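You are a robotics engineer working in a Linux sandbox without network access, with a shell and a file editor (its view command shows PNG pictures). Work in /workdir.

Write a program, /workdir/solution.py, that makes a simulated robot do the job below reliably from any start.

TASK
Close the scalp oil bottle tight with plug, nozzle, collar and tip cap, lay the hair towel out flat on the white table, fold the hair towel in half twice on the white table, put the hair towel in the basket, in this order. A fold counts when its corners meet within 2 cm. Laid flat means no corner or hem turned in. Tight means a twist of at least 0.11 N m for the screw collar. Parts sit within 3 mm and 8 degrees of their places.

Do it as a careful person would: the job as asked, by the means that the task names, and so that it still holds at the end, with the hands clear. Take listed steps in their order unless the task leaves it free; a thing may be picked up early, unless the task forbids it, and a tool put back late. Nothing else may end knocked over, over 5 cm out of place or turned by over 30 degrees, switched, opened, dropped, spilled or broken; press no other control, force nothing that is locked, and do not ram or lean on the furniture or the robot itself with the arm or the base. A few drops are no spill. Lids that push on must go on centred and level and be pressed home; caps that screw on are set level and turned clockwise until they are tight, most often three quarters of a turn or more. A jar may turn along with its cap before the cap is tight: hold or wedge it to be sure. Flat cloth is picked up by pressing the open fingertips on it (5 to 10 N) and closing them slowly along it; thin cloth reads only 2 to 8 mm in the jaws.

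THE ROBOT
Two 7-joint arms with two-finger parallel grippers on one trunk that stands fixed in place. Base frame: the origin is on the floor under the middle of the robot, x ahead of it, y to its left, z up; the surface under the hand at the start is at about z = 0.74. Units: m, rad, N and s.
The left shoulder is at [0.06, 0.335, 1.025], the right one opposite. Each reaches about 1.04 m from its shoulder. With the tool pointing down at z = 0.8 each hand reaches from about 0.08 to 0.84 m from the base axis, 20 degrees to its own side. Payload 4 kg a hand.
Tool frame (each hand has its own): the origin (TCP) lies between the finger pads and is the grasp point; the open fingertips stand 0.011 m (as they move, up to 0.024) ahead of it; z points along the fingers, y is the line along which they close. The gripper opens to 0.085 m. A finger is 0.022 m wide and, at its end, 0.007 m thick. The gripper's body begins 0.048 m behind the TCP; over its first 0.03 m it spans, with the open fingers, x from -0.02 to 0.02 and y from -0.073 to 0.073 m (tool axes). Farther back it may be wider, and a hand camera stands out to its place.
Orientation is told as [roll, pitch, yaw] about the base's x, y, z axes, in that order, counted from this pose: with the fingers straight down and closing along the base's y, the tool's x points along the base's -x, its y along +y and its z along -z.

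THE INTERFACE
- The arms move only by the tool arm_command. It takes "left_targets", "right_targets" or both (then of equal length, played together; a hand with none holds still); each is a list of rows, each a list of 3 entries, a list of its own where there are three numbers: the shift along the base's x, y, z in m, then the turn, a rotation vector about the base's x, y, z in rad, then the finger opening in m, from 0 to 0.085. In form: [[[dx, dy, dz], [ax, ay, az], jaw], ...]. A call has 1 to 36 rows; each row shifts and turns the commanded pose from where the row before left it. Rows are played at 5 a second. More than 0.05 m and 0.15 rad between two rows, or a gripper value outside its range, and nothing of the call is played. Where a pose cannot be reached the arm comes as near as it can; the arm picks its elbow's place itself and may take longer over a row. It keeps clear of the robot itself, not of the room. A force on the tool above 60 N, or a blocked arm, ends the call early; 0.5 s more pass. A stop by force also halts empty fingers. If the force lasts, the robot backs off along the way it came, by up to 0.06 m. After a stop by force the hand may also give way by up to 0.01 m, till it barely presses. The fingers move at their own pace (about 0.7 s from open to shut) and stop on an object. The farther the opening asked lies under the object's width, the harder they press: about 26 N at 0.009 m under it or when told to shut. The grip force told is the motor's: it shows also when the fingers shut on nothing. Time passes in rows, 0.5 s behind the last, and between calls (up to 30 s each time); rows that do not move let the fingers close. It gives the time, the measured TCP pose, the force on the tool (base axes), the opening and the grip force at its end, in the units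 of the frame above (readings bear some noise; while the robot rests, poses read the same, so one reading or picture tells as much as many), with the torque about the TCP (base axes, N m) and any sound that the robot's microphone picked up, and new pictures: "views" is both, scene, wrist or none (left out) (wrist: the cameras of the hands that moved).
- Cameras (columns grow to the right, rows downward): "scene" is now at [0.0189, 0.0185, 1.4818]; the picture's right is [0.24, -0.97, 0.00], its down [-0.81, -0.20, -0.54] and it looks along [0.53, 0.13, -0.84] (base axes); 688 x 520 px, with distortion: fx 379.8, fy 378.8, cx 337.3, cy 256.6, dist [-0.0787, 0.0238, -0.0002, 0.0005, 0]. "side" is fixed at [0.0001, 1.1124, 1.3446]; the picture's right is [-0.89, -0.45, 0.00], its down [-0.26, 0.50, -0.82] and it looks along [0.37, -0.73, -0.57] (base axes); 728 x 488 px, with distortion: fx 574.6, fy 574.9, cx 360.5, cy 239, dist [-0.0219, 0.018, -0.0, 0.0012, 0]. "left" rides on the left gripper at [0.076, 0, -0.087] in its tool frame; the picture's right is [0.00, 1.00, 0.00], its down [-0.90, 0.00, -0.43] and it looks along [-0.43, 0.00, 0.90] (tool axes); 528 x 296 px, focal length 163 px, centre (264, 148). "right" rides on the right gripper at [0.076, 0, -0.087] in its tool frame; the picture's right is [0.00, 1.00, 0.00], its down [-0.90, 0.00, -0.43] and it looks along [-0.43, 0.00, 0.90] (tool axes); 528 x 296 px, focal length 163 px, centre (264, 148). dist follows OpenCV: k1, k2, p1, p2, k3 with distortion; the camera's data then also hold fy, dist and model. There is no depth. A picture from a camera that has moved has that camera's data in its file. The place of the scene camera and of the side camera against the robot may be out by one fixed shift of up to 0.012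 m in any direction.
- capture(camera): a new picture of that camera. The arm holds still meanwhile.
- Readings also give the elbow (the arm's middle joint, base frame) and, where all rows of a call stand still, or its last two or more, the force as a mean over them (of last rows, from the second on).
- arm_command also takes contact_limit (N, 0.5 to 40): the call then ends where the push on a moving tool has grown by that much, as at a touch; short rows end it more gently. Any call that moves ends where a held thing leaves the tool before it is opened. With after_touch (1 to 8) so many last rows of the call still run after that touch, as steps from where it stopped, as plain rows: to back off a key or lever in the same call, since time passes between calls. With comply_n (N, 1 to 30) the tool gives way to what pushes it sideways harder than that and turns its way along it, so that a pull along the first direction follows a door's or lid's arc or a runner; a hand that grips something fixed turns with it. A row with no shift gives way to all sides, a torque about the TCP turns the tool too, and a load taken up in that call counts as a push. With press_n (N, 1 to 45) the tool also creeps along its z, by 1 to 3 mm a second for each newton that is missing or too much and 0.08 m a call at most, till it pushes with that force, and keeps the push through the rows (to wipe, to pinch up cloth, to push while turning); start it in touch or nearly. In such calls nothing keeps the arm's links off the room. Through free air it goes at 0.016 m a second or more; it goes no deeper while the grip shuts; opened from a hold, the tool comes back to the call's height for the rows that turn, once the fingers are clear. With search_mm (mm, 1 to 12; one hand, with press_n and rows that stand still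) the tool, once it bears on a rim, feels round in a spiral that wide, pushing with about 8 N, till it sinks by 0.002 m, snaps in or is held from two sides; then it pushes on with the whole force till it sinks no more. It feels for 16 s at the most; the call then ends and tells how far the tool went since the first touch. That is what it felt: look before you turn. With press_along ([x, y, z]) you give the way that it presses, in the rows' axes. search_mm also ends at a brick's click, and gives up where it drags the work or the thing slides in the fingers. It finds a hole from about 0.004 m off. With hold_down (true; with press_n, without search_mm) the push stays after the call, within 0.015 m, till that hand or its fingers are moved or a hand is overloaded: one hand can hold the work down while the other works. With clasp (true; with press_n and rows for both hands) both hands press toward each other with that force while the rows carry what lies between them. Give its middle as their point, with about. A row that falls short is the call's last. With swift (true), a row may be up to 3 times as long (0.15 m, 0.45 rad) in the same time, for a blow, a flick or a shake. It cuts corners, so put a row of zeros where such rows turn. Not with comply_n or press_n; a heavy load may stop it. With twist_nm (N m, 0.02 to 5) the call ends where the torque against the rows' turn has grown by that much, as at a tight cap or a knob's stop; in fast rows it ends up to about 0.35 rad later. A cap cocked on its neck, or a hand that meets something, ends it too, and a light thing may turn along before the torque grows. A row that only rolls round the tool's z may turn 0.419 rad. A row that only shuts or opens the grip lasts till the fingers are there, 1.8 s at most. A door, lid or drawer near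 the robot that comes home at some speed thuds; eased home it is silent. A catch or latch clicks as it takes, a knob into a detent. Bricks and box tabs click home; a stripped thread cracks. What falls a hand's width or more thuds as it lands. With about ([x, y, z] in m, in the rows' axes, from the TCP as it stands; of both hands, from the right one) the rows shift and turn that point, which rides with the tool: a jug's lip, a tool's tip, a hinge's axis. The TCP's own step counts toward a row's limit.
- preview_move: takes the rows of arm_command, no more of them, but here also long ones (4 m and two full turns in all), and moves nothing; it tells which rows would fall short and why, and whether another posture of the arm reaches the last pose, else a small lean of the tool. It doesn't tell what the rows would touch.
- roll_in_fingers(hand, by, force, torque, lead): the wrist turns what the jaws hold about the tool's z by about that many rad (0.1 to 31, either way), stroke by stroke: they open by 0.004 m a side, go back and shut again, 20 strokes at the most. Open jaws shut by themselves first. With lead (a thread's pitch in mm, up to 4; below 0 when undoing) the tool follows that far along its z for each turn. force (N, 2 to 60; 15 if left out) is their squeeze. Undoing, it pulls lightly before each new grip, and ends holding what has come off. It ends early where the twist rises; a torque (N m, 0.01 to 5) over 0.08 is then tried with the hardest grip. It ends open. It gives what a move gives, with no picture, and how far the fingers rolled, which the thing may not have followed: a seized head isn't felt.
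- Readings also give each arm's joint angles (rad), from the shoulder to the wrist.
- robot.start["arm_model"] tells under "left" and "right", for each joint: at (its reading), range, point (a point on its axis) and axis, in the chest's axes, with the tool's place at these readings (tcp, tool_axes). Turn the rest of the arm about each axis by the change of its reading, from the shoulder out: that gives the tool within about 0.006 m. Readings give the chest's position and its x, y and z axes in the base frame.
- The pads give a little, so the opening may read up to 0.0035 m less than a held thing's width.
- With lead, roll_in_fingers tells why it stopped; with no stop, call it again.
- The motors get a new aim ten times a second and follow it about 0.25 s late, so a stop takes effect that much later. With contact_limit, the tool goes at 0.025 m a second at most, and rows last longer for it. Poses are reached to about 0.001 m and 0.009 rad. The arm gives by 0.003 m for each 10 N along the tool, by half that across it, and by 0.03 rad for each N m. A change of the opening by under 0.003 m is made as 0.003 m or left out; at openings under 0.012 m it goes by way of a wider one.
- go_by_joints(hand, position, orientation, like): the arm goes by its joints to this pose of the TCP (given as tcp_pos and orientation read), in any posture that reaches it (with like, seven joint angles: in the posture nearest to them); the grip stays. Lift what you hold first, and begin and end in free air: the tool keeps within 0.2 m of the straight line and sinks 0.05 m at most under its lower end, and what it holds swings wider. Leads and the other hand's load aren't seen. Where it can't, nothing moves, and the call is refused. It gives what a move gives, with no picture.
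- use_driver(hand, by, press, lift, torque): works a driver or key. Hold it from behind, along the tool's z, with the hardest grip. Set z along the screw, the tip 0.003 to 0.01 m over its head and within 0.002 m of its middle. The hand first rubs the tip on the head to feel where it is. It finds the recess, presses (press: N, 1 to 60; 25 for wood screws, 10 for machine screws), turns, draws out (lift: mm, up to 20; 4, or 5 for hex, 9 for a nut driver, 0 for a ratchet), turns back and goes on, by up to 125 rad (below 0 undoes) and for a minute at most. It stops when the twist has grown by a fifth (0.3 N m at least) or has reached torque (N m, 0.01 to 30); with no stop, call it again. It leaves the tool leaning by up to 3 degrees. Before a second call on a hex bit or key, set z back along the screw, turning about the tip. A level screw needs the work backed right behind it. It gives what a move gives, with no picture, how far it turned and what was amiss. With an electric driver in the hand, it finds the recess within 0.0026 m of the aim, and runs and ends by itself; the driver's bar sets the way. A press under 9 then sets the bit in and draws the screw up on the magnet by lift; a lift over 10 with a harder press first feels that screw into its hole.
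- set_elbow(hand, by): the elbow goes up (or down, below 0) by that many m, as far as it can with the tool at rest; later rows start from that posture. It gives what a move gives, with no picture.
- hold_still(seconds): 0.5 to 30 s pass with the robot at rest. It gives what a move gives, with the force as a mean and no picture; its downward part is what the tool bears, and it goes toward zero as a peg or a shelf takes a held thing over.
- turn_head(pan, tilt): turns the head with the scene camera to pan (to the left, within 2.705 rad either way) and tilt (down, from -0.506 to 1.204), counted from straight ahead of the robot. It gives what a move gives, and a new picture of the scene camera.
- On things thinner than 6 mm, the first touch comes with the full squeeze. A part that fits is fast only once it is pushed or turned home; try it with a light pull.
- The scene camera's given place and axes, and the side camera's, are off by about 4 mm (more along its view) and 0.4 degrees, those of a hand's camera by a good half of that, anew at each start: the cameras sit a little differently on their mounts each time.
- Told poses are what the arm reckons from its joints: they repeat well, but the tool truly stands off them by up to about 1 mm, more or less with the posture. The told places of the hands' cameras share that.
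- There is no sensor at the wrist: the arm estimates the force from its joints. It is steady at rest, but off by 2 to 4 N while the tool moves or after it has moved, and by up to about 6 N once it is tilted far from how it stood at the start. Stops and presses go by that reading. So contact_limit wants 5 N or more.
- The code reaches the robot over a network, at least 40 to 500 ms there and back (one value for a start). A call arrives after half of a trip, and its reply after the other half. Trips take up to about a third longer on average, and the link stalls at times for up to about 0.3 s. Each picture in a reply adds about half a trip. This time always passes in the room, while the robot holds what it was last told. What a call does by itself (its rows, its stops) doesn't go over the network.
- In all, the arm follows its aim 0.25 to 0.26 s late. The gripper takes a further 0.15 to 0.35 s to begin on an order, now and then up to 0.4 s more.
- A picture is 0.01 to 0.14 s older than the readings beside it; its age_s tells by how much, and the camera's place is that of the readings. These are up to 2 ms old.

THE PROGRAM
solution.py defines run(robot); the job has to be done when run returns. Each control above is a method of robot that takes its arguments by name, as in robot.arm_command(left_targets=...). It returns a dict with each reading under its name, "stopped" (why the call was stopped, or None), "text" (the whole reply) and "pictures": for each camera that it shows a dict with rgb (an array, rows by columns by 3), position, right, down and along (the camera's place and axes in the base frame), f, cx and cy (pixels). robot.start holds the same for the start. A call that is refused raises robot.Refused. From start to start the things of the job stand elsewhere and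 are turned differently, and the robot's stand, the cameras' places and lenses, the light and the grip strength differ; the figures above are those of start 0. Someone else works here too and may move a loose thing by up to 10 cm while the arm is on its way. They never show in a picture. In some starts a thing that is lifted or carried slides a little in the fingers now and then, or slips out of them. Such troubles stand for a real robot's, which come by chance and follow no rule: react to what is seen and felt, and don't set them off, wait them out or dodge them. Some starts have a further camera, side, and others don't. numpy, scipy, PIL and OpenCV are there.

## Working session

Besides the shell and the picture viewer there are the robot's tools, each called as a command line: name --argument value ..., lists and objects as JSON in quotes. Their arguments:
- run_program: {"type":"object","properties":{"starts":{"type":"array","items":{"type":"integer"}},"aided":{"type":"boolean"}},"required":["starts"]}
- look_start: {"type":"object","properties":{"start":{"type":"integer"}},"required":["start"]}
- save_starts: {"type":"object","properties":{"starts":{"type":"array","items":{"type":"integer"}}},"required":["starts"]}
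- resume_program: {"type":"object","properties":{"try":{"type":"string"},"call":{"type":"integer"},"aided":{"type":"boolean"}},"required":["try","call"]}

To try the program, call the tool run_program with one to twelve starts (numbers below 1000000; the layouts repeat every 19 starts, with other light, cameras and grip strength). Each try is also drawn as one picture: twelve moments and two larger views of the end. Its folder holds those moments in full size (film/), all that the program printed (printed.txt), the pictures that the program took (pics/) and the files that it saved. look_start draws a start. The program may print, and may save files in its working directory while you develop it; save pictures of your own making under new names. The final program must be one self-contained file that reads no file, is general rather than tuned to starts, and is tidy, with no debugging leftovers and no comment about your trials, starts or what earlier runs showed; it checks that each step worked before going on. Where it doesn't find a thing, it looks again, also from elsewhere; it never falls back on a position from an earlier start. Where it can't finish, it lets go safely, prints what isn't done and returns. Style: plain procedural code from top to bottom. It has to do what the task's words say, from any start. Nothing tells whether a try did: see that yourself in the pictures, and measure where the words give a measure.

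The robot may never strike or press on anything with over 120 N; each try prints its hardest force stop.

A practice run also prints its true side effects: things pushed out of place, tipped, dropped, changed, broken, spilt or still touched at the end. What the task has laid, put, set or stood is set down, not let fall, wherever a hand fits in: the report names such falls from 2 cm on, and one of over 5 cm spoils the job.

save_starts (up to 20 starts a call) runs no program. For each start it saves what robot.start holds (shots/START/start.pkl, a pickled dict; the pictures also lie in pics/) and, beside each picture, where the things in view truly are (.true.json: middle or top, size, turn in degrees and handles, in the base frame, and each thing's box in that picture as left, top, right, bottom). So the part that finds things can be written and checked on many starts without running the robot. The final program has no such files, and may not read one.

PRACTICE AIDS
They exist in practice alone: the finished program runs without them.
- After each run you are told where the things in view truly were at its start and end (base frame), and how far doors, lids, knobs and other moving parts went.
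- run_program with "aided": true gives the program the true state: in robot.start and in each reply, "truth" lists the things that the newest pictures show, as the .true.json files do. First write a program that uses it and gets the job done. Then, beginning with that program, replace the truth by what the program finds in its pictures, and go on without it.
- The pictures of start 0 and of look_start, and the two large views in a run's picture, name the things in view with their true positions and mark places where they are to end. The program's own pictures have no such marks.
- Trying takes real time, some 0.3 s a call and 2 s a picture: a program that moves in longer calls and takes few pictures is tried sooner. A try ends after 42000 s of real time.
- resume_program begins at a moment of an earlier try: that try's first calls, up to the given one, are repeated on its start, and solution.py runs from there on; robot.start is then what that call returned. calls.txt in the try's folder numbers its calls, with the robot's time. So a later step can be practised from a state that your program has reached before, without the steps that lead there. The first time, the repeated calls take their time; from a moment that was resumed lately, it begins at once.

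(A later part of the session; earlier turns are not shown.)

run_program --starts '[1,2,3,4,5,6,7,8]' --aided true

```text
start 1: the program ran to its end; ended at 277 s after 86 calls; force stops 0; side effects: oil nozzle on the floor; picture: runs/024_start1/film.png
truly, at the start (base frame, m): scalp oil bottle middle [0.496, 0.366, 0.794], turned -94.0 degrees; nozzle middle [0.424, 0.341, 0.763], turned -94.0 degrees; drip plug middle [0.428, 0.399, 0.753], turned -94.0 degrees; screw collar middle [0.362, 0.348, 0.753], turned -94.0 degrees; tip cap middle [0.368, 0.403, 0.752], turned -94.0 degrees; hair towel middle [0.529, 0.064, 0.766], its own corners [[0.596, 0.136, 0.743], [0.527, 0.078, 0.743], [0.398, 0.139, 0.743], [0.573, 0.016, 0.783]], 20% lying open; white table top [0.665, 0.072, 0.74], turned 90.0 degrees; towel basket top [0.495, -0.288, 0.744], turned -90.0 degrees; small yellow tray middle [0.436, 0.371, 0.745], turned -94.0 degrees; basket middle [0.495, -0.288, 0.762], turned -90.0 degrees
truly, at the end (base frame, m): scalp oil bottle middle [0.496, 0.366, 0.794], turned -95.0 degrees; nozzle middle [-0.242, 0.362, 0.007], turned 103.0 degrees; drip plug middle [0.496, 0.366, 0.849], turned 61.0 degrees; screw collar middle [0.496, 0.366, 0.849], turned -60.0 degrees; tip cap middle [0.493, 0.364, 0.866], turned 60.0 degrees; hair towel middle [0.529, 0.064, 0.766], its own corners [[0.596, 0.136, 0.743], [0.527, 0.078, 0.743], [0.398, 0.139, 0.743], [0.573, 0.016, 0.783]], 20% lying open; white table top [0.665, 0.072, 0.74], turned 90.0 degrees; towel basket top [0.495, -0.288, 0.744], turned -90.0 degrees; small yellow tray middle [0.436, 0.371, 0.745], turned -94.0 degrees; yellow t-shirt middle [0.722, 0.333, 0.772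], its own corners (two of the hem, then the upper outer ends) [[0.801, 0.337, 0.741], [0.729, 0.329, 0.741], [0.673, 0.431, 0.741], [0.777, 0.256, 0.741]], the middle of its top edge [0.638, 0.356, 0.745], 21% lying open; basket middle [0.495, -0.288, 0.762], turned -90.0 degrees; leaflet middle [0.924, 0.312, 0.873], turned -90.0 degrees; mini blender base middle [0.739, -0.203, 0.782], turned -90.0 degrees
-1.574, -0.002, 0.002] F [0.2, 0.9, 1.2] w 0.0131 34.9
    g tcp [368.1, 403.1, 775.3] scalp  [374, 240, 790] -95.0 0; nozzle [-242, 362, 7] 103.0 102; drip p [374, 240, 850] 62.0 0; screw  [374, 240, 845] -59.0 0; tip ca [367, 403, 752] -94.0 0;
above t 244.0 r 990 l [0.373, 0.241, 0.919, -5.208, 0.001, 0.004] F [-0.3, 0.7, 2.5] w 0.0131 34.7
    a tcp [373.1, 241.1, 918.7] scalp  [374, 240, 790] -95.0 0; nozzle [-242, 362, 7] 103.0 102; drip p [374, 240, 850] 62.0 0; screw  [374, 240, 845] -59.0 0; tip ca [371, 240, 895] 57.0 1;
touch t 247.1 r 1007 l [0.374, 0.24, 0.897, -5.215, 0.002, 0.005] F [-2.0, -1.2, 2.1] w 0.0131 34.5
over seat -0.004013333333333313
    t tcp [374.3, 240.3, 897.3] scalp  [374, 240, 790] -95.0 0; nozzle [-242, 362, 7] 103.0 102; drip p [374, 240, 850] 62.0 0; screw  [374, 240, 845] -59.0 0; tip ca [373, 239, 874] 57.0 1;
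pressed t 249.9 r 1023 l [0.374, 0.24, 0.885, -5.215, 0.002, 0.004] F [-3.1, 0.8, 19.9] w 0.0131 34.9
over seat -0.016213333333333302
    p tcp [374.5, 239.5, 885.1] scalp  [374, 240, 790] -95.0 0; nozzle [-242, 362, 7] 103.0 102; drip p [374, 240, 845] 61.0 2; screw  [374, 240, 845] -59.0 0; tip ca [373, 238, 862] 57.0 2;
    done tcp [373.7, 240.7, 922.6] scalp  [374, 240, 790] -95.0 0; nozzle [-242, 362, 7] 103.0 102; drip p [374, 240, 845] 61.0 2; screw  [374, 240, 845] -59.0 0; tip ca [373, 238, 862] 57.0 2;
PIC stack -5.21
    over tcp [410.3, 306.8, 949.1] scalp  [374, 240, 790] -95.0 0; nozzle [-242, 362, 7] 103.0 102; drip p [374, 240, 845] 62.0 2; screw  [374, 240, 845] -59.0 0; tip ca [373, 238, 862] 56.0 2;
collar gripped t 262.7 r 1083 l [0.374, 0.24, 0.857, -5.204, -0.004, -0.001] F [1.1, 1.5, 0.3] w 0.0301 35.5
right away t 269.1 r 1115 r [0.4, -0.077, 1.02, -3.143, -0.0, -0.004] F [0.1, -0.7, 2.1] w 0.0851 0.0
[0.698, 0.298, 0.079, 1.588, -0.023, 1.251, -0.618]
    back tcp [496.9, 365.7, 864.7] scalp  [497, 366, 798] -95.0 0; nozzle [-242, 362, 7] 103.0 102; drip p [497, 366, 852] 61.0 2; screw  [497, 366, 853] -60.0 0; tip ca [493, 364, 869] 60.0 13;
set t 273.7 r 1138 l [0.496, 0.365, 0.861, -5.215, -0.003, 0.004] F [0.1, 0.6, 1.2] w 0.0301 34.7 stopped in row 3 (left hand): the force on the tool changed by as much as was asked; the commanded pose now lies on the row's line, as far along as the tool got
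    end tcp [496.1, 366.7, 960.4] scalp  [496, 366, 794] -95.0 0; nozzle [-242, 362, 7] 103.0 102; drip p [496, 366, 849] 61.0 2; screw  [496, 366, 849] -60.0 0; tip ca [493, 364, 866] 60.0 13;

start 2: the program ran to its end; ended at 282 s after 82 calls; force stops 0; side effects: none; picture: runs/024_start2/film.png
truly, at the start (base frame, m): scalp oil bottle middle [0.469, 0.514, 0.794], turned -94.0 degrees; nozzle middle [0.397, 0.489, 0.763], turned -94.0 degrees; drip plug middle [0.401, 0.547, 0.753], turned -94.0 degrees; screw collar middle [0.336, 0.495, 0.753], turned -94.0 degrees; tip cap middle [0.341, 0.551, 0.752], turned -94.0 degrees; hair towel middle [0.479, 0.214, 0.766], its own corners [[0.546, 0.286, 0.743], [0.477, 0.228, 0.743], [0.348, 0.289, 0.743], [0.523, 0.166, 0.783]], 20% lying open; white table top [0.615, 0.222, 0.74], turned 90.0 degrees; towel basket top [0.445, -0.138, 0.744], turned -90.0 degrees; basket middle [0.445, -0.138, 0.762], turned -90.0 degrees; small yellow tray middle [0.409, 0.518, 0.745], turned -94.0 degrees
truly, at the end (base frame, m): scalp oil bottle middle [0.469, 0.515, 0.794], turned -95.0 degrees; nozzle middle [0.469, 0.515, 0.865], turned 5.0 degrees; drip plug middle [0.469, 0.515, 0.845], turned 45.0 degrees; screw collar middle [0.469, 0.515, 0.843], turned 65.0 degrees; tip cap middle [0.469, 0.515, 0.883], turned 67.0 degrees; hair towel middle [0.479, 0.214, 0.766], its own corners [[0.546, 0.286, 0.743], [0.477, 0.228, 0.743], [0.348, 0.289, 0.743], [0.523, 0.166, 0.783]], 20% lying open; white table top [0.615, 0.222, 0.74], turned 90.0 degrees; towel basket top [0.445, -0.138, 0.744], turned -90.0 degrees; small yellow tray middle [0.409, 0.518, 0.745], turned -94.0 degrees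; yellow t-shirt middle [0.672, 0.483, 0.772], its own corners (two of the hem, then the upper outer ends) [[0.751, 0.487, 0.741], [0.679, 0.479, 0.741], [0.623, 0.581, 0.741], [0.727, 0.406, 0.741]], the middle of its top edge [0.588, 0.506, 0.745], 21% lying open; basket middle [0.445, -0.138, 0.762], turned -90.0 degrees; mini blender base middle [0.689, -0.053, 0.782], turned -90.0 degrees; leaflet middle [0.874, 0.462, 0.873], turned -90.0 degrees
 0; drip p [326, 393, 841] 45.0 0; screw  [326, 393, 839] 65.0 0; tip ca [341, 551, 752] -94.0 0;
above t 253.4 r 1429 l [0.326, 0.392, 0.919, -5.058, 0.002, 0.005] F [-1.1, 0.4, -1.0] w 0.0133 36.9
    a tcp [325.8, 392.3, 918.8] scalp  [326, 393, 790] -95.0 0; nozzle [326, 393, 862] 5.0 0; drip p [326, 393, 841] 45.0 0; screw  [326, 393, 839] 65.0 0; tip ca [326, 393, 896] 67.0 1;
touch t 255.6 r 1448 l [0.326, 0.393, 0.904, -5.058, -0.002, 0.003] F [-1.8, 0.7, -0.8] w 0.0133 37.0 stopped in row 6 (left hand): the force on the tool changed by as much as was asked; the commanded pose now lies on the row's line, as far along as the tool got
over seat 0.002286666666666659
    t tcp [325.7, 392.8, 903.6] scalp  [326, 393, 790] -95.0 0; nozzle [326, 393, 861] 5.0 0; drip p [326, 393, 841] 45.0 1; screw  [326, 393, 839] 65.0 0; tip ca [326, 393, 880] 67.0 1;
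pressed t 258.0 r 1470 l [0.327, 0.393, 0.902, -5.056, 0.003, 0.003] F [-4.5, -1.0, 23.5] w 0.0133 36.8 heard: snap
over seat 0.0002866666666666573
    p tcp [327.4, 392.8, 901.6] scalp  [326, 393, 790] -95.0 0; nozzle [327, 393, 861] 5.0 1; drip p [326, 393, 841] 45.0 1; screw  [326, 393, 839] 65.0 0; tip ca [327, 393, 879] 67.0 1;
    done tcp [323.9, 392.7, 922.1] scalp  [326, 393, 790] -95.0 0; nozzle [327, 393, 861] 5.0 1; drip p [326, 393, 841] 45.0 1; screw  [326, 393, 839] 65.0 0; tip ca [327, 393, 879] 67.0 1;
PIC stack -5.06
    over tcp [352.4, 464.2, 948.2] scalp  [326, 393, 790] -95.0 0; nozzle [327, 393, 861] 5.0 1; drip p [326, 393, 841] 45.0 1; screw  [326, 393, 839] 65.0 0; tip ca [327, 393, 879] 67.0 1;
collar gripped t 269.1 r 1537 l [0.326, 0.393, 0.857, -5.067, -0.002, 0.005] F [-0.9, -1.8, 0.8] w 0.0299 36.9
right away t 275.6 r 1578 r [0.4, 0.073, 1.021, -3.14, 0.0, -0.002] F [-0.1, 1.5, 0.7] w 0.0853 0.2
[1.283, 0.614, 0.784, 1.225, -0.421, 1.463, -0.55]
    back tcp [468.9, 512.8, 864.9] scalp  [468, 513, 798] -95.0 0; nozzle [469, 513, 869] 5.0 1; drip p [469, 513, 848] 45.0 1; screw  [469, 513, 847] 65.0 0; tip ca [469, 513, 887] 67.0 1;
set t 279.6 r 1607 l [0.469, 0.514, 0.861, -5.058, -0.001, 0.003] F [-0.7, -1.2, 1.6] w 0.0299 36.9 stopped in row 3 (left hand): the force on the tool changed by as much as was asked; the commanded pose now lies on the row's line, as far along as the tool got
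    end tcp [468.6, 514.2, 960.4] scalp  [469, 515, 794] -95.0 0; nozzle [469, 515, 865] 5.0 0; drip p [469, 515, 845] 45.0 0; screw  [469, 515, 843] 65.0 0; tip ca [469, 515, 883] 67.0 0;

start 3: the program ran to its end; ended at 289 s after 84 calls; force stops 0; side effects: none; picture: runs/024_start3/film.png
truly, at the start (base frame, m): scalp oil bottle middle [0.544, 0.415, 0.794], turned -101.0 degrees; nozzle middle [0.47, 0.398, 0.763], turned -101.0 degrees; drip plug middle [0.48, 0.455, 0.753], turned -101.0 degrees; screw collar middle [0.409, 0.412, 0.753], turned -101.0 degrees; tip cap middle [0.421, 0.466, 0.752], turned -101.0 degrees; hair towel middle [0.529, 0.114, 0.766], its own corners [[0.596, 0.186, 0.743], [0.527, 0.128, 0.743], [0.398, 0.189, 0.743], [0.573, 0.066, 0.783]], 20% lying open; white table top [0.665, 0.122, 0.74], turned 90.0 degrees; towel basket top [0.495, -0.238, 0.744], turned -90.0 degrees; small yellow tray middle [0.485, 0.426, 0.745], turned -101.0 degrees; yellow t-shirt middle [0.722, 0.383, 0.772], its own corners (two of the hem, then the upper outer ends) [[0.801, 0.388, 0.741], [0.729, 0.379, 0.741], [0.673, 0.481, 0.741], [0.777, 0.306, 0.741]], the middle of its top edge [0.638, 0.406, 0.745], 21% lying open; basket middle [0.495, -0.238, 0.762], turned -90.0 degrees
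truly, at the end (base frame, m): scalp oil bottle middle [0.544, 0.416, 0.794], turned -104.0 degrees; nozzle middle [0.544, 0.416, 0.865], turned 59.0 degrees; drip plug middle [0.544, 0.416, 0.844], turned 50.0 degrees; screw collar middle [0.544, 0.416, 0.843], turned 50.0 degrees; tip cap middle [0.544, 0.416, 0.883], turned 48.0 degrees; hair towel middle [0.529, 0.114, 0.766], its own corners [[0.596, 0.186, 0.743], [0.527, 0.128, 0.743], [0.398, 0.189, 0.743], [0.573, 0.066, 0.783]], 20% lying open; white table top [0.665, 0.122, 0.74], turned 90.0 degrees; towel basket top [0.495, -0.238, 0.744], turned -90.0 degrees; small yellow tray middle [0.485, 0.426, 0.745], turned -101.0 degrees; yellow t-shirt middle [0.722, 0.383, 0.772], its own corners (two of the hem, then the upper outer ends) [[0.801, 0.388, 0.741], [0.729, 0.379, 0.741], [0.673, 0.481, 0.741], [0.777, 0.306, 0.741]], the middle of its top edge [0.638, 0.406, 0.745], 21% lying open; basket middle [0.495, -0.238, 0.762], turned -90.0 degrees; leaflet middle [0.924, 0.362, 0.873], turned -90.0 degrees; mini blender base middle [0.739, -0.153, 0.782], turned -90.0 degrees
2, 841] 50.0 0; screw  [375, 292, 839] 50.0 0; tip ca [420, 467, 752] -101.0 0;
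above t 261.2 r 1414 l [0.376, 0.292, 0.918, -5.18, -0.001, -0.002] F [-1.2, 0.4, -1.4] w 0.0132 24.9
    a tcp [375.5, 292.4, 918.3] scalp  [376, 292, 790] -103.0 0; nozzle [375, 292, 861] 60.0 0; drip p [375, 292, 841] 50.0 0; screw  [375, 292, 839] 50.0 0; tip ca [375, 292, 895] 52.0 0;
touch t 263.4 r 1433 l [0.376, 0.292, 0.903, -5.178, 0.0, 0.0] F [-1.0, -0.7, 0.8] w 0.0132 24.7 stopped in row 6 (left hand): the force on the tool changed by as much as was asked; the commanded pose now lies on the row's line, as far along as the tool got
over seat 0.0018866666666667031
    t tcp [375.9, 291.8, 903.2] scalp  [376, 292, 790] -103.0 0; nozzle [375, 292, 861] 61.0 0; drip p [376, 292, 841] 50.0 0; screw  [376, 292, 839] 50.0 0; tip ca [375, 292, 880] 52.0 0;
pressed t 265.8 r 1458 l [0.378, 0.292, 0.901, -5.179, 0.002, -0.007] F [-3.2, -1.2, 20.8] w 0.0127 25.0 heard: snap
over seat -0.0005133333333332546
    p tcp [377.6, 291.9, 900.8] scalp  [376, 292, 790] -104.0 0; nozzle [377, 292, 861] 60.0 1; drip p [376, 292, 841] 50.0 0; screw  [376, 292, 839] 50.0 0; tip ca [377, 292, 879] 49.0 1;
    done tcp [374.2, 292.6, 921.8] scalp  [376, 292, 790] -104.0 0; nozzle [376, 292, 861] 59.0 0; drip p [376, 292, 841] 50.0 0; screw  [376, 292, 839] 50.0 0; tip ca [376, 292, 879] 48.0 0;
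PIC stack -5.18
    over tcp [411.0, 359.9, 949.4] scalp  [376, 292, 790] -104.0 0; nozzle [376, 292, 861] 59.0 0; drip p [376, 292, 841] 50.0 0; screw  [376, 292, 839] 50.0 0; tip ca [376, 292, 879] 48.0 0;
collar gripped t 276.4 r 1527 l [0.377, 0.291, 0.857, -5.177, -0.002, 0.003] F [-1.4, 1.3, 0.0] w 0.0292 25.2
right away t 282.1 r 1571 r [0.4, -0.027, 1.018, -3.145, 0.002, -0.002] F [-0.1, -2.0, -1.2] w 0.0853 0.0
[0.834, 0.372, 0.161, 1.489, -0.061, 1.283, -0.67]
    back tcp [543.8, 415.7, 864.8] scalp  [544, 416, 798] -104.0 0; nozzle [544, 416, 869] 59.0 0; drip p [544, 416, 849] 50.0 0; screw  [544, 416, 847] 50.0 0; tip ca [544, 416, 887] 48.0 0;
set t 286.3 r 1609 l [0.544, 0.415, 0.861, -5.177, -0.001, -0.002] F [-1.2, 0.6, 2.1] w 0.0292 25.0 stopped in row 3 (left hand): the force on the tool changed by as much as was asked; the commanded pose now lies on the row's line, as far along as the tool got
    end tcp [543.4, 414.5, 960.3] scalp  [544, 416, 794] -104.0 0; nozzle [544, 416, 865] 59.0 0; drip p [544, 416, 844] 50.0 0; screw  [544, 416, 843] 50.0 0; tip ca [544, 416, 883] 48.0 0;

start 4: the program ran to its end; ended at 273 s after 80 calls; force stops 0; side effects: none; picture: runs/024_start4/film.png
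truly, at the start (base frame, m): scalp oil bottle middle [0.519, 0.526, 0.794], turned -94.0 degrees; nozzle middle [0.446, 0.501, 0.763], turned -94.0 degrees; drip plug middle [0.451, 0.559, 0.753], turned -94.0 degrees; screw collar middle [0.385, 0.508, 0.753], turned -94.0 degrees; tip cap middle [0.391, 0.564, 0.752], turned -94.0 degrees; hair towel middle [0.529, 0.214, 0.766], its own corners [[0.596, 0.286, 0.743], [0.527, 0.228, 0.743], [0.398, 0.289, 0.743], [0.573, 0.166, 0.783]], 20% lying open; white table top [0.665, 0.222, 0.74], turned 90.0 degrees; towel basket top [0.495, -0.138, 0.744], turned -90.0 degrees; basket middle [0.495, -0.138, 0.762], turned -90.0 degrees; small yellow tray middle [0.459, 0.53, 0.745], turned -94.0 degrees; yellow t-shirt middle [0.722, 0.483, 0.772], its own corners (two of the hem, then the upper outer ends) [[0.801, 0.487, 0.741], [0.729, 0.479, 0.741], [0.673, 0.581, 0.741], [0.777, 0.406, 0.741]], the middle of its top edge [0.638, 0.506, 0.745], 21% lying open
truly, at the end (base frame, m): scalp oil bottle middle [0.518, 0.525, 0.794], turned -94.0 degrees; nozzle middle [0.519, 0.525, 0.865], turned 63.0 degrees; drip plug middle [0.518, 0.525, 0.844], turned 62.0 degrees; screw collar middle [0.518, 0.525, 0.843], turned 68.0 degrees; tip cap middle [0.519, 0.525, 0.883], turned 62.0 degrees; hair towel middle [0.529, 0.214, 0.766], its own corners [[0.596, 0.286, 0.743], [0.527, 0.228, 0.743], [0.398, 0.289, 0.743], [0.573, 0.166, 0.783]], 20% lying open; towel basket top [0.495, -0.138, 0.744], turned -90.0 degrees; small yellow tray middle [0.459, 0.53, 0.745], turned -94.0 degrees; yellow t-shirt middle [0.722, 0.483, 0.772], its own corners (two of the hem, then the upper outer ends) [[0.801, 0.487, 0.741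], [0.729, 0.479, 0.741], [0.673, 0.581, 0.741], [0.777, 0.406, 0.741]], the middle of its top edge [0.638, 0.506, 0.745], 21% lying open; basket middle [0.495, -0.138, 0.762], turned -90.0 degrees; leaflet middle [0.924, 0.462, 0.873], turned -90.0 degrees; mini blender base middle [0.739, -0.053, 0.782], turned -90.0 degrees
0 0; drip p [375, 391, 841] 62.0 0; screw  [375, 391, 839] 68.0 0; tip ca [391, 564, 752] -95.0 0;
above t 242.1 r 1233 l [0.374, 0.391, 0.918, -5.119, -0.004, -0.001] F [-0.1, 1.2, -0.6] w 0.0132 41.2
    a tcp [374.5, 391.0, 917.8] scalp  [375, 391, 790] -95.0 0; nozzle [374, 392, 861] 62.0 0; drip p [375, 391, 841] 62.0 0; screw  [375, 391, 839] 68.0 0; tip ca [375, 392, 894] 62.0 0;
touch t 244.8 r 1251 l [0.376, 0.391, 0.904, -5.117, 0.003, 0.002] F [0.0, 1.0, 0.6] w 0.0132 41.7 stopped in row 6 (left hand): the force on the tool changed by as much as was asked; the commanded pose now lies on the row's line, as far along as the tool got
over seat 0.00218666666666667
    t tcp [375.5, 390.9, 903.5] scalp  [375, 391, 790] -95.0 0; nozzle [376, 392, 861] 63.0 0; drip p [375, 391, 841] 62.0 0; screw  [375, 391, 839] 68.0 0; tip ca [376, 392, 880] 62.0 0;
pressed t 247.3 r 1271 l [0.376, 0.391, 0.902, -5.117, 0.006, 0.003] F [-3.0, -1.1, 21.4] w 0.0132 41.8 heard: snap
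over seat 0.0007866666666667133
    p tcp [375.7, 390.9, 902.1] scalp  [375, 391, 790] -95.0 0; nozzle [376, 392, 861] 63.0 1; drip p [375, 391, 841] 62.0 0; screw  [375, 391, 839] 68.0 0; tip ca [376, 392, 879] 62.0 0;
    done tcp [374.4, 391.3, 921.4] scalp  [375, 391, 790] -95.0 0; nozzle [376, 392, 861] 63.0 0; drip p [375, 391, 841] 62.0 0; screw  [375, 391, 839] 68.0 0; tip ca [376, 392, 879] 62.0 0;
PIC stack -5.12
    over tcp [405.9, 460.8, 948.8] scalp  [375, 392, 790] -95.0 0; nozzle [375, 392, 861] 63.0 0; drip p [375, 392, 841] 62.0 0; screw  [375, 392, 839] 68.0 0; tip ca [375, 392, 879] 62.0 0;
collar gripped t 259.5 r 1343 l [0.375, 0.392, 0.857, -5.126, 0.0, -0.002] F [0.5, 0.3, -0.6] w 0.03 41.9
right away t 266.0 r 1385 r [0.401, 0.072, 1.02, -3.141, 0.001, 0.0] F [-2.8, 2.4, -0.2] w 0.0852 0.1
[1.292, 0.62, 0.808, 1.229, -0.438, 1.464, -0.538]
    back tcp [519.3, 525.6, 865.0] scalp  [519, 525, 798] -94.0 0; nozzle [520, 525, 869] 63.0 0; drip p [519, 525, 848] 62.0 0; screw  [519, 525, 847] 68.0 0; tip ca [520, 525, 886] 62.0 0;
set t 270.2 r 1418 l [0.52, 0.526, 0.861, -5.119, -0.002, 0.001] F [-0.2, -0.7, 0.8] w 0.03 41.8 stopped in row 3 (left hand): the force on the tool changed by as much as was asked; the commanded pose now lies on the row's line, as far along as the tool got
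    end tcp [518.7, 525.8, 960.5] scalp  [518, 525, 794] -94.0 0; nozzle [519, 525, 865] 63.0 0; drip p [518, 525, 844] 62.0 0; screw  [518, 525, 843] 68.0 0; tip ca [519, 525, 883] 62.0 0;

start 5: the program ran to its end; ended at 247 s after 86 calls; force stops 0; side effects: none; picture: runs/024_start5/film.png
truly, at the start (base frame, m): scalp oil bottle middle [0.56, 0.626, 0.794], turned -64.0 degrees; nozzle middle [0.51, 0.569, 0.763], turned -64.0 degrees; drip plug middle [0.485, 0.621, 0.753], turned -64.0 degrees; screw collar middle [0.453, 0.544, 0.753], turned -64.0 degrees; tip cap middle [0.431, 0.595, 0.752], turned -64.0 degrees; hair towel middle [0.579, 0.264, 0.766], its own corners [[0.646, 0.336, 0.743], [0.577, 0.278, 0.743], [0.448, 0.339, 0.743], [0.623, 0.216, 0.783]], 20% lying open; white table top [0.715, 0.272, 0.74], turned 90.0 degrees; towel basket top [0.545, -0.088, 0.744], turned -90.0 degrees; small yellow tray middle [0.506, 0.6, 0.745], turned -64.0 degrees; basket middle [0.545, -0.088, 0.762], turned -90.0 degrees; yellow t-shirt middle [0.772, 0.533, 0.772], its own corners (two of the hem, then the upper outer ends) [[0.851, 0.538, 0.741], [0.779, 0.529, 0.741], [0.723, 0.631, 0.741], [0.827, 0.456, 0.741]], the middle of its top edge [0.688, 0.556, 0.745], 21% lying open
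truly, at the end (base frame, m): scalp oil bottle middle [0.555, 0.488, 0.761], turned -168.0 degrees; nozzle middle [0.554, 0.487, 0.8], turned 73.0 degrees; drip plug middle [0.371, 0.449, 0.75], turned 96.0 degrees; screw collar middle [0.554, 0.487, 0.791], turned 11.0 degrees; tip cap middle [0.555, 0.487, 0.819], turned 86.0 degrees; hair towel middle [0.579, 0.264, 0.766], its own corners [[0.646, 0.336, 0.743], [0.577, 0.278, 0.743], [0.448, 0.339, 0.743], [0.623, 0.216, 0.783]], 20% lying open; white table top [0.715, 0.272, 0.74], turned 90.0 degrees; towel basket top [0.545, -0.088, 0.744], turned -90.0 degrees; small yellow tray middle [0.504, 0.604, 0.745], turned -65.0 degrees; yellow t-shirt middle [0.772, 0.533, 0.772], its own corners (two of the hem, then the upper outer ends) [[0.851, 0.538, 0.741], [0.779, 0.529, 0.741], [0.723, 0.631, 0.741], [0.827, 0.456, 0.741]], the middle of its top edge [0.688, 0.556, 0.745], 21% lying open; basket middle [0.545, -0.088, 0.762], turned -90.0 degrees; leaflet middle [0.974, 0.512, 0.873], turned -90.0 degrees
tip ca [430, 597, 752] -65.0 0;
tip cap at t 211.3 r 644 l [0.43, 0.598, 0.775, -1.571, 0.004, -0.007] F [-1.7, 0.2, 1.6] w 0.0305 0.1
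gripped t 212.8 r 649 l [0.43, 0.598, 0.775, -1.571, 0.004, -0.007] F [-1.7, 0.1, 1.7] w 0.0132 37.9
    g tcp [430.1, 597.5, 775.2] scalp  [555, 488, 761] -168.0 90; nozzle [554, 486, 800] 74.0 0; drip p [371, 449, 750] 96.0 70; screw  [554, 487, 791] 11.0 0; tip ca [430, 597, 752] -65.0 0;
above t 219.9 r 684 l [0.555, 0.49, 0.918, -5.149, 0.0, 0.0] F [-1.9, 1.2, -1.3] w 0.0132 38.0
    a tcp [554.8, 489.5, 918.5] scalp  [555, 488, 761] -168.0 90; nozzle [554, 486, 800] 74.0 0; drip p [371, 449, 750] 96.0 70; screw  [554, 487, 791] 11.0 0; tip ca [555, 490, 895] 90.0 1;
touch t 222.1 r 696 l [0.555, 0.488, 0.897, -5.155, -0.001, 0.003] F [-0.5, -0.1, 0.6] w 0.0132 38.2
over seat -0.004513333333333258
    t tcp [554.9, 487.5, 896.8] scalp  [555, 488, 761] -168.0 90; nozzle [554, 486, 800] 74.0 0; drip p [371, 449, 750] 96.0 70; screw  [554, 487, 791] 11.0 0; tip ca [555, 488, 874] 90.0 1;
pressed t 224.5 r 707 l [0.554, 0.487, 0.851, -5.155, -0.001, 0.003] F [-0.4, -1.1, 2.1] w 0.0132 38.0
over seat -0.049913333333333254
    p tcp [554.4, 486.9, 851.4] scalp  [555, 488, 761] -168.0 90; nozzle [554, 486, 800] 74.0 0; drip p [371, 449, 750] 96.0 70; screw  [554, 487, 791] 11.0 0; tip ca [554, 487, 829] 90.0 1;
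    done tcp [554.9, 488.5, 930.7] scalp  [555, 488, 761] -168.0 90; nozzle [554, 487, 800] 73.0 0; drip p [371, 449, 750] 96.0 70; screw  [554, 487, 791] 11.0 0; tip ca [555, 487, 819] 86.0 0;
PIC stack -5.15
    over tcp [587.9, 557.0, 948.0] scalp  [555, 488, 761] -168.0 90; nozzle [554, 487, 800] 73.0 0; drip p [371, 449, 750] 96.0 70; screw  [554, 487, 791] 11.0 0; tip ca [555, 487, 819] 86.0 0;
collar gripped t 235.1 r 736 l [0.554, 0.488, 0.857, -5.15, 0.0, 0.0] F [-0.1, -0.2, 0.9] w 0.0 30.2
right away t 240.9 r 752 r [0.4, 0.122, 1.02, -3.14, -0.005, -0.004] F [-0.6, -0.6, 1.1] w 0.0852 0.1
[1.285, 0.717, 0.796, 1.047, -0.483, 1.548, -0.614]
    back tcp [560.5, 626.1, 865.3] scalp  [555, 488, 761] -168.0 90; nozzle [554, 487, 800] 73.0 0; drip p [371, 449, 750] 96.0 70; screw  [554, 487, 791] 11.0 0; tip ca [555, 487, 819] 86.0 0;
set t 244.4 r 762 l [0.559, 0.626, 0.854, -5.15, 0.0, 0.0] F [-1.2, 0.1, -0.7] w 0.0 30.4
    end tcp [560.3, 625.7, 960.1] scalp  [555, 488, 761] -168.0 90; nozzle [554, 487, 800] 73.0 0; drip p [371, 449, 750] 96.0 70; screw  [554, 487, 791] 11.0 0; tip ca [555, 487, 819] 86.0 0;

start 6: the program ran to its end; ended at 274 s after 82 calls; force stops 0; side effects: none; picture: runs/024_start6/film.png
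truly, at the start (base frame, m): scalp oil bottle middle [0.557, 0.481, 0.794], turned -91.0 degrees; nozzle middle [0.487, 0.452, 0.763], turned -91.0 degrees; drip plug middle [0.488, 0.51, 0.753], turned -91.0 degrees; screw collar middle [0.425, 0.455, 0.753], turned -91.0 degrees; tip cap middle [0.428, 0.511, 0.752], turned -91.0 degrees; hair towel middle [0.529, 0.164, 0.766], its own corners [[0.596, 0.236, 0.743], [0.527, 0.178, 0.743], [0.398, 0.239, 0.743], [0.573, 0.116, 0.783]], 20% lying open; white table top [0.665, 0.172, 0.74], turned 90.0 degrees; towel basket top [0.495, -0.188, 0.744], turned -90.0 degrees; basket middle [0.495, -0.188, 0.762], turned -90.0 degrees; small yellow tray middle [0.497, 0.482, 0.745], turned -91.0 degrees
truly, at the end (base frame, m): scalp oil bottle middle [0.557, 0.481, 0.794], turned -91.0 degrees; nozzle middle [0.558, 0.48, 0.865], turned -55.0 degrees; drip plug middle [0.557, 0.481, 0.845], turned 44.0 degrees; screw collar middle [0.557, 0.481, 0.843], turned 65.0 degrees; tip cap middle [0.558, 0.48, 0.883], turned 64.0 degrees; hair towel middle [0.529, 0.164, 0.766], its own corners [[0.596, 0.236, 0.743], [0.527, 0.178, 0.743], [0.398, 0.239, 0.743], [0.573, 0.116, 0.783]], 20% lying open; white table top [0.665, 0.172, 0.74], turned 90.0 degrees; towel basket top [0.495, -0.188, 0.744], turned -90.0 degrees; small yellow tray middle [0.497, 0.482, 0.745], turned -91.0 degrees; yellow t-shirt middle [0.722, 0.433, 0.772], its own corners (two of the hem, then the upper outer ends) [[0.801, 0.438, 0.741], [0.729, 0.429, 0.741], [0.673, 0.531, 0.741], [0.777, 0.356, 0.741]], the middle of its top edge [0.638, 0.456, 0.745], 21% lying open; basket middle [0.495, -0.188, 0.762], turned -90.0 degrees; leaflet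 middle [0.924, 0.412, 0.873], turned -90.0 degrees; mini blender base middle [0.739, -0.103, 0.782], turned -90.0 degrees
rip p [376, 343, 841] 44.0 0; screw  [376, 343, 839] 65.0 0; tip ca [428, 511, 752] -91.0 0;
above t 246.1 r 1390 l [0.377, 0.341, 0.918, -5.152, -0.003, 0.006] F [-2.2, -0.2, 0.6] w 0.0133 38.9
    a tcp [376.6, 341.1, 918.1] scalp  [376, 342, 790] -91.0 0; nozzle [376, 343, 862] -55.0 0; drip p [376, 343, 841] 44.0 0; screw  [376, 343, 839] 65.0 0; tip ca [377, 341, 895] 63.0 1;
touch t 248.2 r 1409 l [0.376, 0.341, 0.904, -5.15, -0.003, 0.006] F [-1.0, 1.9, 0.9] w 0.0133 38.7 stopped in row 6 (left hand): the force on the tool changed by as much as was asked; the commanded pose now lies on the row's line, as far along as the tool got
over seat 0.002786666666666715
    t tcp [376.1, 341.3, 904.1] scalp  [376, 342, 790] -91.0 0; nozzle [376, 342, 861] -55.0 0; drip p [376, 342, 841] 44.0 0; screw  [376, 342, 839] 65.0 0; tip ca [376, 342, 880] 64.0 1;
pressed t 250.4 r 1431 l [0.378, 0.341, 0.902, -5.152, 0.003, -0.006] F [-4.4, 0.1, 21.5] w 0.0133 39.4 heard: snap
over seat 0.0008866666666667022
    p tcp [377.5, 341.1, 902.2] scalp  [376, 342, 790] -91.0 0; nozzle [377, 342, 861] -55.0 2; drip p [376, 342, 841] 44.0 2; screw  [376, 342, 839] 65.0 0; tip ca [378, 342, 879] 63.0 0;
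    done tcp [374.9, 342.1, 921.6] scalp  [376, 342, 790] -91.0 0; nozzle [377, 342, 861] -55.0 1; drip p [376, 343, 841] 44.0 1; screw  [376, 343, 839] 65.0 0; tip ca [378, 342, 879] 63.0 1;
PIC stack -5.15
    over tcp [408.2, 411.7, 948.7] scalp  [376, 343, 790] -91.0 0; nozzle [377, 342, 861] -55.0 1; drip p [376, 343, 841] 44.0 1; screw  [376, 343, 839] 65.0 0; tip ca [377, 342, 879] 64.0 1;
collar gripped t 260.9 r 1493 l [0.376, 0.343, 0.857, -5.147, 0.001, 0.003] F [-1.1, 0.1, 1.5] w 0.03 38.1
right away t 267.1 r 1532 r [0.4, 0.023, 1.019, -3.147, 0.0, 0.002] F [0.5, 0.4, 0.4] w 0.085 0.1
[1.218, 0.504, 0.689, 1.372, -0.321, 1.379, -0.534]
    back tcp [557.0, 481.4, 864.9] scalp  [557, 481, 798] -91.0 0; nozzle [557, 481, 869] -55.0 1; drip p [557, 481, 849] 44.0 1; screw  [557, 481, 847] 65.0 0; tip ca [558, 481, 887] 64.0 1;
set t 271.4 r 1563 l [0.557, 0.481, 0.861, -5.149, 0.002, -0.001] F [-0.1, 0.2, 0.7] w 0.03 38.8 stopped in row 3 (left hand): the force on the tool changed by as much as was asked; the commanded pose now lies on the row's line, as far along as the tool got
    end tcp [556.5, 480.7, 960.3] scalp  [557, 481, 794] -91.0 0; nozzle [558, 480, 865] -55.0 1; drip p [557, 481, 845] 44.0 1; screw  [557, 481, 843] 65.0 0; tip ca [558, 480, 883] 64.0 1;

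start 7: the program ran to its end; ended at 282 s after 84 calls; force stops 1, the hardest at 60 N; side effects: none; picture: runs/024_start7/film.png
truly, at the start (base frame, m): scalp oil bottle middle [0.492, 0.481, 0.794], turned -86.0 degrees; nozzle middle [0.424, 0.446, 0.763], turned -86.0 degrees; drip plug middle [0.42, 0.503, 0.753], turned -86.0 degrees; screw collar middle [0.362, 0.443, 0.753], turned -86.0 degrees; tip cap middle [0.36, 0.499, 0.752], turned -86.0 degrees; hair towel middle [0.479, 0.164, 0.766], its own corners [[0.546, 0.236, 0.743], [0.477, 0.178, 0.743], [0.348, 0.239, 0.743], [0.523, 0.116, 0.783]], 20% lying open; white table top [0.615, 0.172, 0.74], turned 90.0 degrees; towel basket top [0.445, -0.188, 0.744], turned -90.0 degrees; small yellow tray middle [0.432, 0.476, 0.745], turned -86.0 degrees; yellow t-shirt middle [0.672, 0.433, 0.772], its own corners (two of the hem, then the upper outer ends) [[0.751, 0.437, 0.741], [0.679, 0.429, 0.741], [0.623, 0.531, 0.741], [0.727, 0.356, 0.741]], the middle of its top edge [0.588, 0.456, 0.745], 21% lying open; basket middle [0.445, -0.188, 0.762], turned -90.0 degrees
truly, at the end (base frame, m): scalp oil bottle middle [0.492, 0.481, 0.794], turned -81.0 degrees; nozzle middle [0.492, 0.481, 0.865], turned 74.0 degrees; drip plug middle [0.492, 0.481, 0.844], turned 75.0 degrees; screw collar middle [0.492, 0.481, 0.843], turned 86.0 degrees; tip cap middle [0.492, 0.481, 0.883], turned 73.0 degrees; hair towel middle [0.479, 0.164, 0.766], its own corners [[0.546, 0.236, 0.743], [0.477, 0.178, 0.743], [0.348, 0.239, 0.743], [0.523, 0.116, 0.783]], 20% lying open; towel basket top [0.445, -0.188, 0.744], turned -90.0 degrees; small yellow tray middle [0.432, 0.476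, 0.745], turned -86.0 degrees; yellow t-shirt middle [0.672, 0.433, 0.772], its own corners (two of the hem, then the upper outer ends) [[0.751, 0.437, 0.741], [0.679, 0.429, 0.741], [0.623, 0.531, 0.741], [0.727, 0.356, 0.741]], the middle of its top edge [0.588, 0.456, 0.745], 21% lying open; basket middle [0.445, -0.188, 0.762], turned -90.0 degrees; leaflet middle [0.874, 0.412, 0.873], turned -90.0 degrees; mini blender base middle [0.689, -0.103, 0.782], turned -90.0 degrees
2] scalp  [324, 340, 790] -81.0 0; nozzle [324, 340, 861] 74.0 0; drip p [324, 340, 841] 75.0 0; screw  [324, 340, 839] 86.0 0; tip ca [324, 339, 895] 73.0 0;
touch t 256.9 r 1384 l [0.325, 0.34, 0.904, -5.086, 0.004, -0.001] F [0.9, -0.4, 1.0] w 0.0132 43.6 stops so far: 1, the hardest at 60 N stopped in row 6 (left hand): the force on the tool changed by as much as was asked; the commanded pose now lies on the row's line, as far along as the tool got
over seat 0.002386666666666648
    t tcp [324.6, 340.0, 903.7] scalp  [324, 340, 790] -81.0 0; nozzle [324, 340, 861] 74.0 0; drip p [324, 340, 841] 75.0 0; screw  [324, 340, 839] 86.0 0; tip ca [324, 339, 880] 73.0 0;
pressed t 259.1 r 1404 l [0.325, 0.34, 0.902, -5.086, 0.008, -0.003] F [-2.2, 2.1, 21.4] w 0.0132 43.2 heard: snap stops so far: 1, the hardest at 60 N
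over seat 0.0010866666666666802
    p tcp [325.3, 340.1, 902.4] scalp  [324, 340, 790] -81.0 0; nozzle [325, 339, 861] 74.0 1; drip p [324, 340, 841] 75.0 0; screw  [324, 340, 839] 86.0 0; tip ca [325, 339, 879] 73.0 0;
    done tcp [323.2, 340.0, 921.9] scalp  [324, 340, 790] -81.0 0; nozzle [325, 340, 861] 74.0 0; drip p [325, 340, 841] 75.0 0; screw  [325, 340, 839] 86.0 0; tip ca [325, 340, 879] 73.0 0;
PIC stack -5.09 stops so far: 1, the hardest at 60 N
    over tcp [351.8, 411.1, 948.9] scalp  [324, 340, 790] -81.0 0; nozzle [325, 340, 861] 74.0 0; drip p [324, 340, 841] 75.0 0; screw  [324, 340, 839] 86.0 0; tip ca [325, 340, 879] 73.0 0;
collar gripped t 269.1 r 1470 l [0.325, 0.34, 0.857, -5.086, -0.002, 0.001] F [1.2, -0.1, -0.3] w 0.0292 43.6 stops so far: 1, the hardest at 60 N
right away t 275.0 r 1519 r [0.399, 0.022, 1.021, -3.143, -0.003, 0.0] F [-1.8, 1.6, -0.7] w 0.0848 0.1 stops so far: 1, the hardest at 60 N
[1.292, 0.527, 0.819, 1.375, -0.379, 1.401, -0.48]
    back tcp [492.4, 481.2, 865.3] scalp  [492, 481, 798] -81.0 0; nozzle [493, 481, 869] 74.0 0; drip p [492, 481, 849] 75.0 0; screw  [492, 481, 848] 86.0 0; tip ca [493, 481, 887] 73.0 0;
set t 279.0 r 1556 l [0.492, 0.481, 0.861, -5.086, -0.002, 0.001] F [-0.3, 0.1, 0.2] w 0.0292 44.1 stops so far: 1, the hardest at 60 N stopped in row 3 (left hand): the force on the tool changed by as much as was asked; the commanded pose now lies on the row's line, as far along as the tool got
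    end tcp [491.6, 481.0, 958.9] scalp  [492, 481, 794] -81.0 0; nozzle [492, 481, 865] 74.0 0; drip p [492, 481, 844] 75.0 0; screw  [492, 481, 843] 86.0 0; tip ca [492, 481, 883] 73.0 0;

start 8: the program ran to its end; ended at 265 s after 80 calls; force stops 0; side effects: none; picture: runs/024_start8/film.png
truly, at the start (base frame, m): scalp oil bottle middle [0.529, 0.418, 0.794], turned -103.0 degrees; nozzle middle [0.454, 0.404, 0.763], turned -103.0 degrees; drip plug middle [0.467, 0.46, 0.753], turned -103.0 degrees; screw collar middle [0.394, 0.419, 0.753], turned -103.0 degrees; tip cap middle [0.408, 0.473, 0.752], turned -103.0 degrees; hair towel middle [0.529, 0.114, 0.766], its own corners [[0.596, 0.186, 0.743], [0.527, 0.128, 0.743], [0.398, 0.189, 0.743], [0.573, 0.066, 0.783]], 20% lying open; white table top [0.665, 0.122, 0.74], turned 90.0 degrees; towel basket top [0.495, -0.238, 0.744], turned -90.0 degrees; small yellow tray middle [0.471, 0.431, 0.745], turned -103.0 degrees; basket middle [0.495, -0.238, 0.762], turned -90.0 degrees
truly, at the end (base frame, m): scalp oil bottle middle [0.528, 0.419, 0.794], turned -104.0 degrees; nozzle middle [0.528, 0.42, 0.865], turned 51.0 degrees; drip plug middle [0.528, 0.419, 0.844], turned 49.0 degrees; screw collar middle [0.528, 0.419, 0.843], turned 56.0 degrees; tip cap middle [0.528, 0.42, 0.884], turned 50.0 degrees; hair towel middle [0.529, 0.114, 0.766], its own corners [[0.596, 0.186, 0.743], [0.527, 0.128, 0.743], [0.398, 0.189, 0.743], [0.573, 0.066, 0.783]], 20% lying open; towel basket top [0.495, -0.238, 0.744], turned -90.0 degrees; small yellow tray middle [0.471, 0.431, 0.745], turned -103.0 degrees; yellow t-shirt middle [0.722, 0.383, 0.772], its own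 corners (two of the hem, then the upper outer ends) [[0.801, 0.388, 0.741], [0.729, 0.379, 0.741], [0.673, 0.481, 0.741], [0.777, 0.306, 0.741]], the middle of its top edge [0.638, 0.406, 0.745], 21% lying open; basket middle [0.495, -0.238, 0.762], turned -90.0 degrees; leaflet middle [0.924, 0.362, 0.873], turned -90.0 degrees; mini blender base middle [0.739, -0.153, 0.782], turned -90.0 degrees
rip p [376, 291, 841] 50.0 0; screw  [376, 291, 839] 56.0 0; tip ca [409, 473, 752] -102.0 0;
above t 237.3 r 1339 l [0.376, 0.292, 0.918, -5.175, 0.005, 0.005] F [-0.2, 0.9, -1.9] w 0.0132 34.1
    a tcp [376.5, 291.7, 918.3] scalp  [376, 291, 790] -104.0 0; nozzle [376, 291, 861] 50.0 0; drip p [376, 291, 841] 50.0 0; screw  [376, 291, 839] 56.0 0; tip ca [376, 291, 894] 51.0 0;
touch t 239.7 r 1363 l [0.377, 0.292, 0.904, -5.173, 0.006, -0.003] F [-0.1, 0.2, 0.0] w 0.0132 33.6 stopped in row 6 (left hand): the force on the tool changed by as much as was asked; the commanded pose now lies on the row's line, as far along as the tool got
over seat 0.002786666666666715
    t tcp [376.8, 291.9, 904.1] scalp  [376, 291, 790] -104.0 0; nozzle [376, 291, 861] 50.0 0; drip p [376, 291, 841] 50.0 0; screw  [376, 291, 839] 56.0 0; tip ca [376, 291, 880] 51.0 0;
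pressed t 242.0 r 1387 l [0.378, 0.291, 0.904, -5.173, 0.01, -0.007] F [-2.9, 1.2, 21.4] w 0.0132 34.5
over seat 0.00218666666666667
    p tcp [378.2, 290.9, 903.5] scalp  [376, 291, 790] -104.0 0; nozzle [377, 291, 861] 51.0 1; drip p [376, 291, 841] 50.0 0; screw  [376, 291, 839] 56.0 0; tip ca [378, 290, 879] 51.0 1;
    done tcp [375.1, 291.5, 920.4] scalp  [376, 291, 790] -104.0 0; nozzle [377, 291, 861] 51.0 0; drip p [376, 291, 841] 50.0 0; screw  [376, 291, 839] 56.0 0; tip ca [377, 290, 880] 51.0 0;
PIC stack -5.18
    over tcp [410.0, 359.7, 949.2] scalp  [376, 291, 790] -104.0 0; nozzle [377, 291, 861] 51.0 0; drip p [376, 291, 841] 50.0 0; screw  [376, 291, 839] 56.0 0; tip ca [377, 291, 880] 51.0 0;
collar gripped t 252.6 r 1456 l [0.377, 0.291, 0.857, -5.173, -0.006, -0.001] F [-0.1, -0.5, -0.9] w 0.0296 33.8
right away t 257.7 r 1492 r [0.401, -0.028, 1.02, -3.141, -0.003, -0.0] F [-2.1, 2.0, 1.8] w 0.0853 0.1
[0.82, 0.374, 0.141, 1.478, -0.051, 1.297, -0.677]
    back tcp [528.6, 418.4, 864.8] scalp  [528, 419, 797] -104.0 1; nozzle [529, 418, 868] 51.0 1; drip p [528, 418, 848] 49.0 1; screw  [528, 418, 847] 56.0 1; tip ca [530, 418, 887] 50.0 1;
set t 261.8 r 1524 l [0.529, 0.418, 0.862, -5.175, 0.002, 0.004] F [-1.0, -0.1, -1.4] w 0.0296 34.2 stopped in row 3 (left hand): the force on the tool changed by as much as was asked; the commanded pose now lies on the row's line, as far along as the tool got
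    end tcp [528.5, 417.9, 960.4] scalp  [528, 419, 794] -104.0 0; nozzle [528, 420, 865] 51.0 0; drip p [528, 419, 844] 49.0 0; screw  [528, 419, 843] 56.0 0; tip ca [528, 420, 884] 50.0 0;
```

```bash
cd /workdir; for s in 1 2 3 4 6 7 8; do echo == $s; grep -A2 -E "^(START|rolled)" runs/024_start$s/printed.txt | grep -v -E "^(PIC|--|    over)" | sed -e 's/scalp.*screw/screw/; s/tip ca.*//' | cut -c1-260; grep -E "^pressed" runs/024_start$s/printed.txt | sed -e 's/.*F/F/'; done
```

```text
== 1
START 1 0.2 3.0
rolled t 199.9 r 798 l [0.374, 0.239, 0.914, -4.517, 0.002, 0.002] F [-1.0, 2.1, 2.1] w 0.0 24.9 heard: thud, thud fingers rolled: 2.443 strokes: 2 stopped: the grip shut on nothing
[-0.29, -0.08, 0.19] [-0.19, -0.07, 0.11] [-1.9, -3.0, 2.5]
    r tcp [373.5, 239.2, 913.9] screw  [374, 240, 845] -60.0 0; 
rolled t 203.0 r 812 l [0.374, 0.239, 0.914, -4.517, 0.002, 0.002] F [-1.0, 2.0, 2.1] w 0.0 25.2 fingers rolled: 0.0 strokes: 0 stopped: the jaws are shut, and hold nothing
[-0.28, -0.09, 0.18] [-0.15, -0.08, 0.12] [-1.8, -2.9, 2.3]
    r tcp [373.6, 239.1, 913.9] screw  [374, 240, 845] -60.0 0; 
F [-2.8, 3.3, 20.9] w 0.0115 34.9
F [1.0, 1.9, 7.2] w 0.0166 34.7
F [-3.1, 0.8, 19.9] w 0.0131 34.9
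== 2
START 2 0.3 2.0
rolled t 206.7 r 1099 l [0.326, 0.393, 0.862, -5.585, -0.005, 0.001] F [-0.8, -1.5, 0.0] w 0.0447 0.0 heard: snap fingers rolled: 9.948 strokes: 8
[0.15, -0.03, -0.05] [-0.39, 0.5, -0.27] [0.3, 3.0, 2.2]
    r tcp [326.2, 393.3, 861.9] screw  [326, 393, 840] 136.0 0; 
rolled t 222.9 r 1220 l [0.327, 0.393, 0.861, -7.103, -0.006, -0.002] F [0.6, -4.1, 0.7] w 0.0447 0.1 fingers rolled: 1.169 strokes: 3 stopped: the twist at the wrist rose to the torque asked for
[0.69, -0.01, 0.1] [-0.25, 0.6, -0.04] [0.4, 3.0, 2.1]
    r tcp [326.7, 393.1, 861.4] screw  [326, 393, 839] 65.0 0; 
F [-4.8, -5.4, 21.0] w 0.0117 37.1
F [-3.9, -4.2, 7.2] w 0.0169 36.6
F [-4.5, -1.0, 23.5] w 0.0133 36.8 heard: snap
== 3
START 3 0.2 2.5
rolled t 226.2 r 1187 l [0.376, 0.292, 0.862, -4.11, -0.003, -0.002] F [-1.9, 1.1, 0.3] w 0.0443 0.0 fingers rolled: 12.252 strokes: 7 stopped: the twist at the wrist rose to the torque asked for
[0.02, -0.14, -0.07] [0.38, -0.04, -0.79] [-4.0, -1.1, -2.6]
    r tcp [375.9, 291.9, 861.5] screw  [376, 292, 839] 50.0 0; 
F [-2.5, -1.7, 21.3] w 0.0116 25.0 heard: snap
F [-1.8, -0.7, 7.7] w 0.0167 25.1
F [-3.2, -1.2, 20.8] w 0.0127 25.0 heard: snap
== 4
START 4 0.15 3.0
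rolled t 213.8 r 1063 l [0.374, 0.391, 0.862, -3.951, -0.004, 0.011] F [-1.1, 0.5, -1.3] w 0.0449 0.1 fingers rolled: 12.13 strokes: 7 stopped: the twist at the wrist rose to the torque asked for
[-0.05, -0.14, 0.04] [0.01, 0.26, -0.21] [-0.9, 1.8, 0.1]
    r tcp [374.4, 391.1, 861.9] screw  [375, 392, 839] 68.0 0; 
F [-3.1, -1.5, 18.8] w 0.0115 41.7 heard: snap
F [-0.9, 0.5, 7.0] w 0.0168 42.2
F [-3.0, -1.1, 21.4] w 0.0132 41.8 heard: snap
== 6
START 6 0.3 2.5
rolled t 201.2 r 1075 l [0.376, 0.342, 0.861, -5.946, 0.007, -0.013] F [0.4, -0.2, 0.5] w 0.0449 0.0 heard: snap fingers rolled: 10.228 strokes: 8
[0.07, 0.1, 0.02] [0.19, 0.15, 0.35] [4.7, 3.3, -1.7]
    r tcp [376.0, 342.4, 860.9] screw  [376, 343, 840] 118.0 0; 
rolled t 216.6 r 1197 l [0.376, 0.342, 0.861, -5.95, 0.002, -0.012] F [-0.6, 1.5, 1.0] w 0.0445 0.0 fingers rolled: 0.838 strokes: 2 stopped: the twist at the wrist rose to the torque asked for
[-0.06, 0.07, -0.02] [0.04, 0.17, 0.49] [5.4, 2.5, -0.8]
    r tcp [376.2, 342.2, 860.6] screw  [376, 343, 839] 65.0 0; 
F [-5.9, -0.6, 21.9] w 0.0117 39.2
F [-2.6, 0.6, 4.9] w 0.0168 38.7
F [-4.4, 0.1, 21.5] w 0.0133 39.4 heard: snap
== 7
START 7 0.2 3.0
rolled t 222.2 r 1164 l [0.325, 0.34, 0.862, -4.056, 0.013, 0.003] F [-0.1, 0.1, -1.6] w 0.0444 0.0 stops so far: 1, the hardest at 60 N fingers rolled: 12.497 strokes: 7 stopped: the twist at the wrist rose to the torque asked for
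[-0.18, 0.0, -0.16] [0.35, -0.31, -0.69] [-2.6, 7.2, -4.0]
    r tcp [325.0, 339.7, 861.9] screw  [324, 340, 839] 85.0 0; 
F [-4.1, 2.6, 21.1] w 0.0116 43.6 heard: snap
F [-1.5, 0.5, 7.7] w 0.0168 44.3
F [-2.2, 2.1, 21.4] w 0.0132 43.2 heard: snap stops so far: 1, the hardest at 60 N
== 8
START 8 0.15 2.0
rolled t 209.1 r 1165 l [0.376, 0.291, 0.861, -3.981, -0.002, -0.004] F [-2.4, 0.7, -1.6] w 0.0444 0.1 fingers rolled: 12.252 strokes: 7 stopped: the twist at the wrist rose to the torque asked for
[-0.21, -0.34, -0.01] [-0.56, -0.14, -0.09] [-0.9, 1.5, 0.9]
    r tcp [375.8, 290.8, 861.2] screw  [376, 291, 839] 56.0 0; 
F [-3.2, 2.0, 21.2] w 0.0112 33.8 heard: snap
F [-2.5, 1.5, 8.5] w 0.0164 34.5
F [-2.9, 1.2, 21.4] w 0.0132 34.5
```

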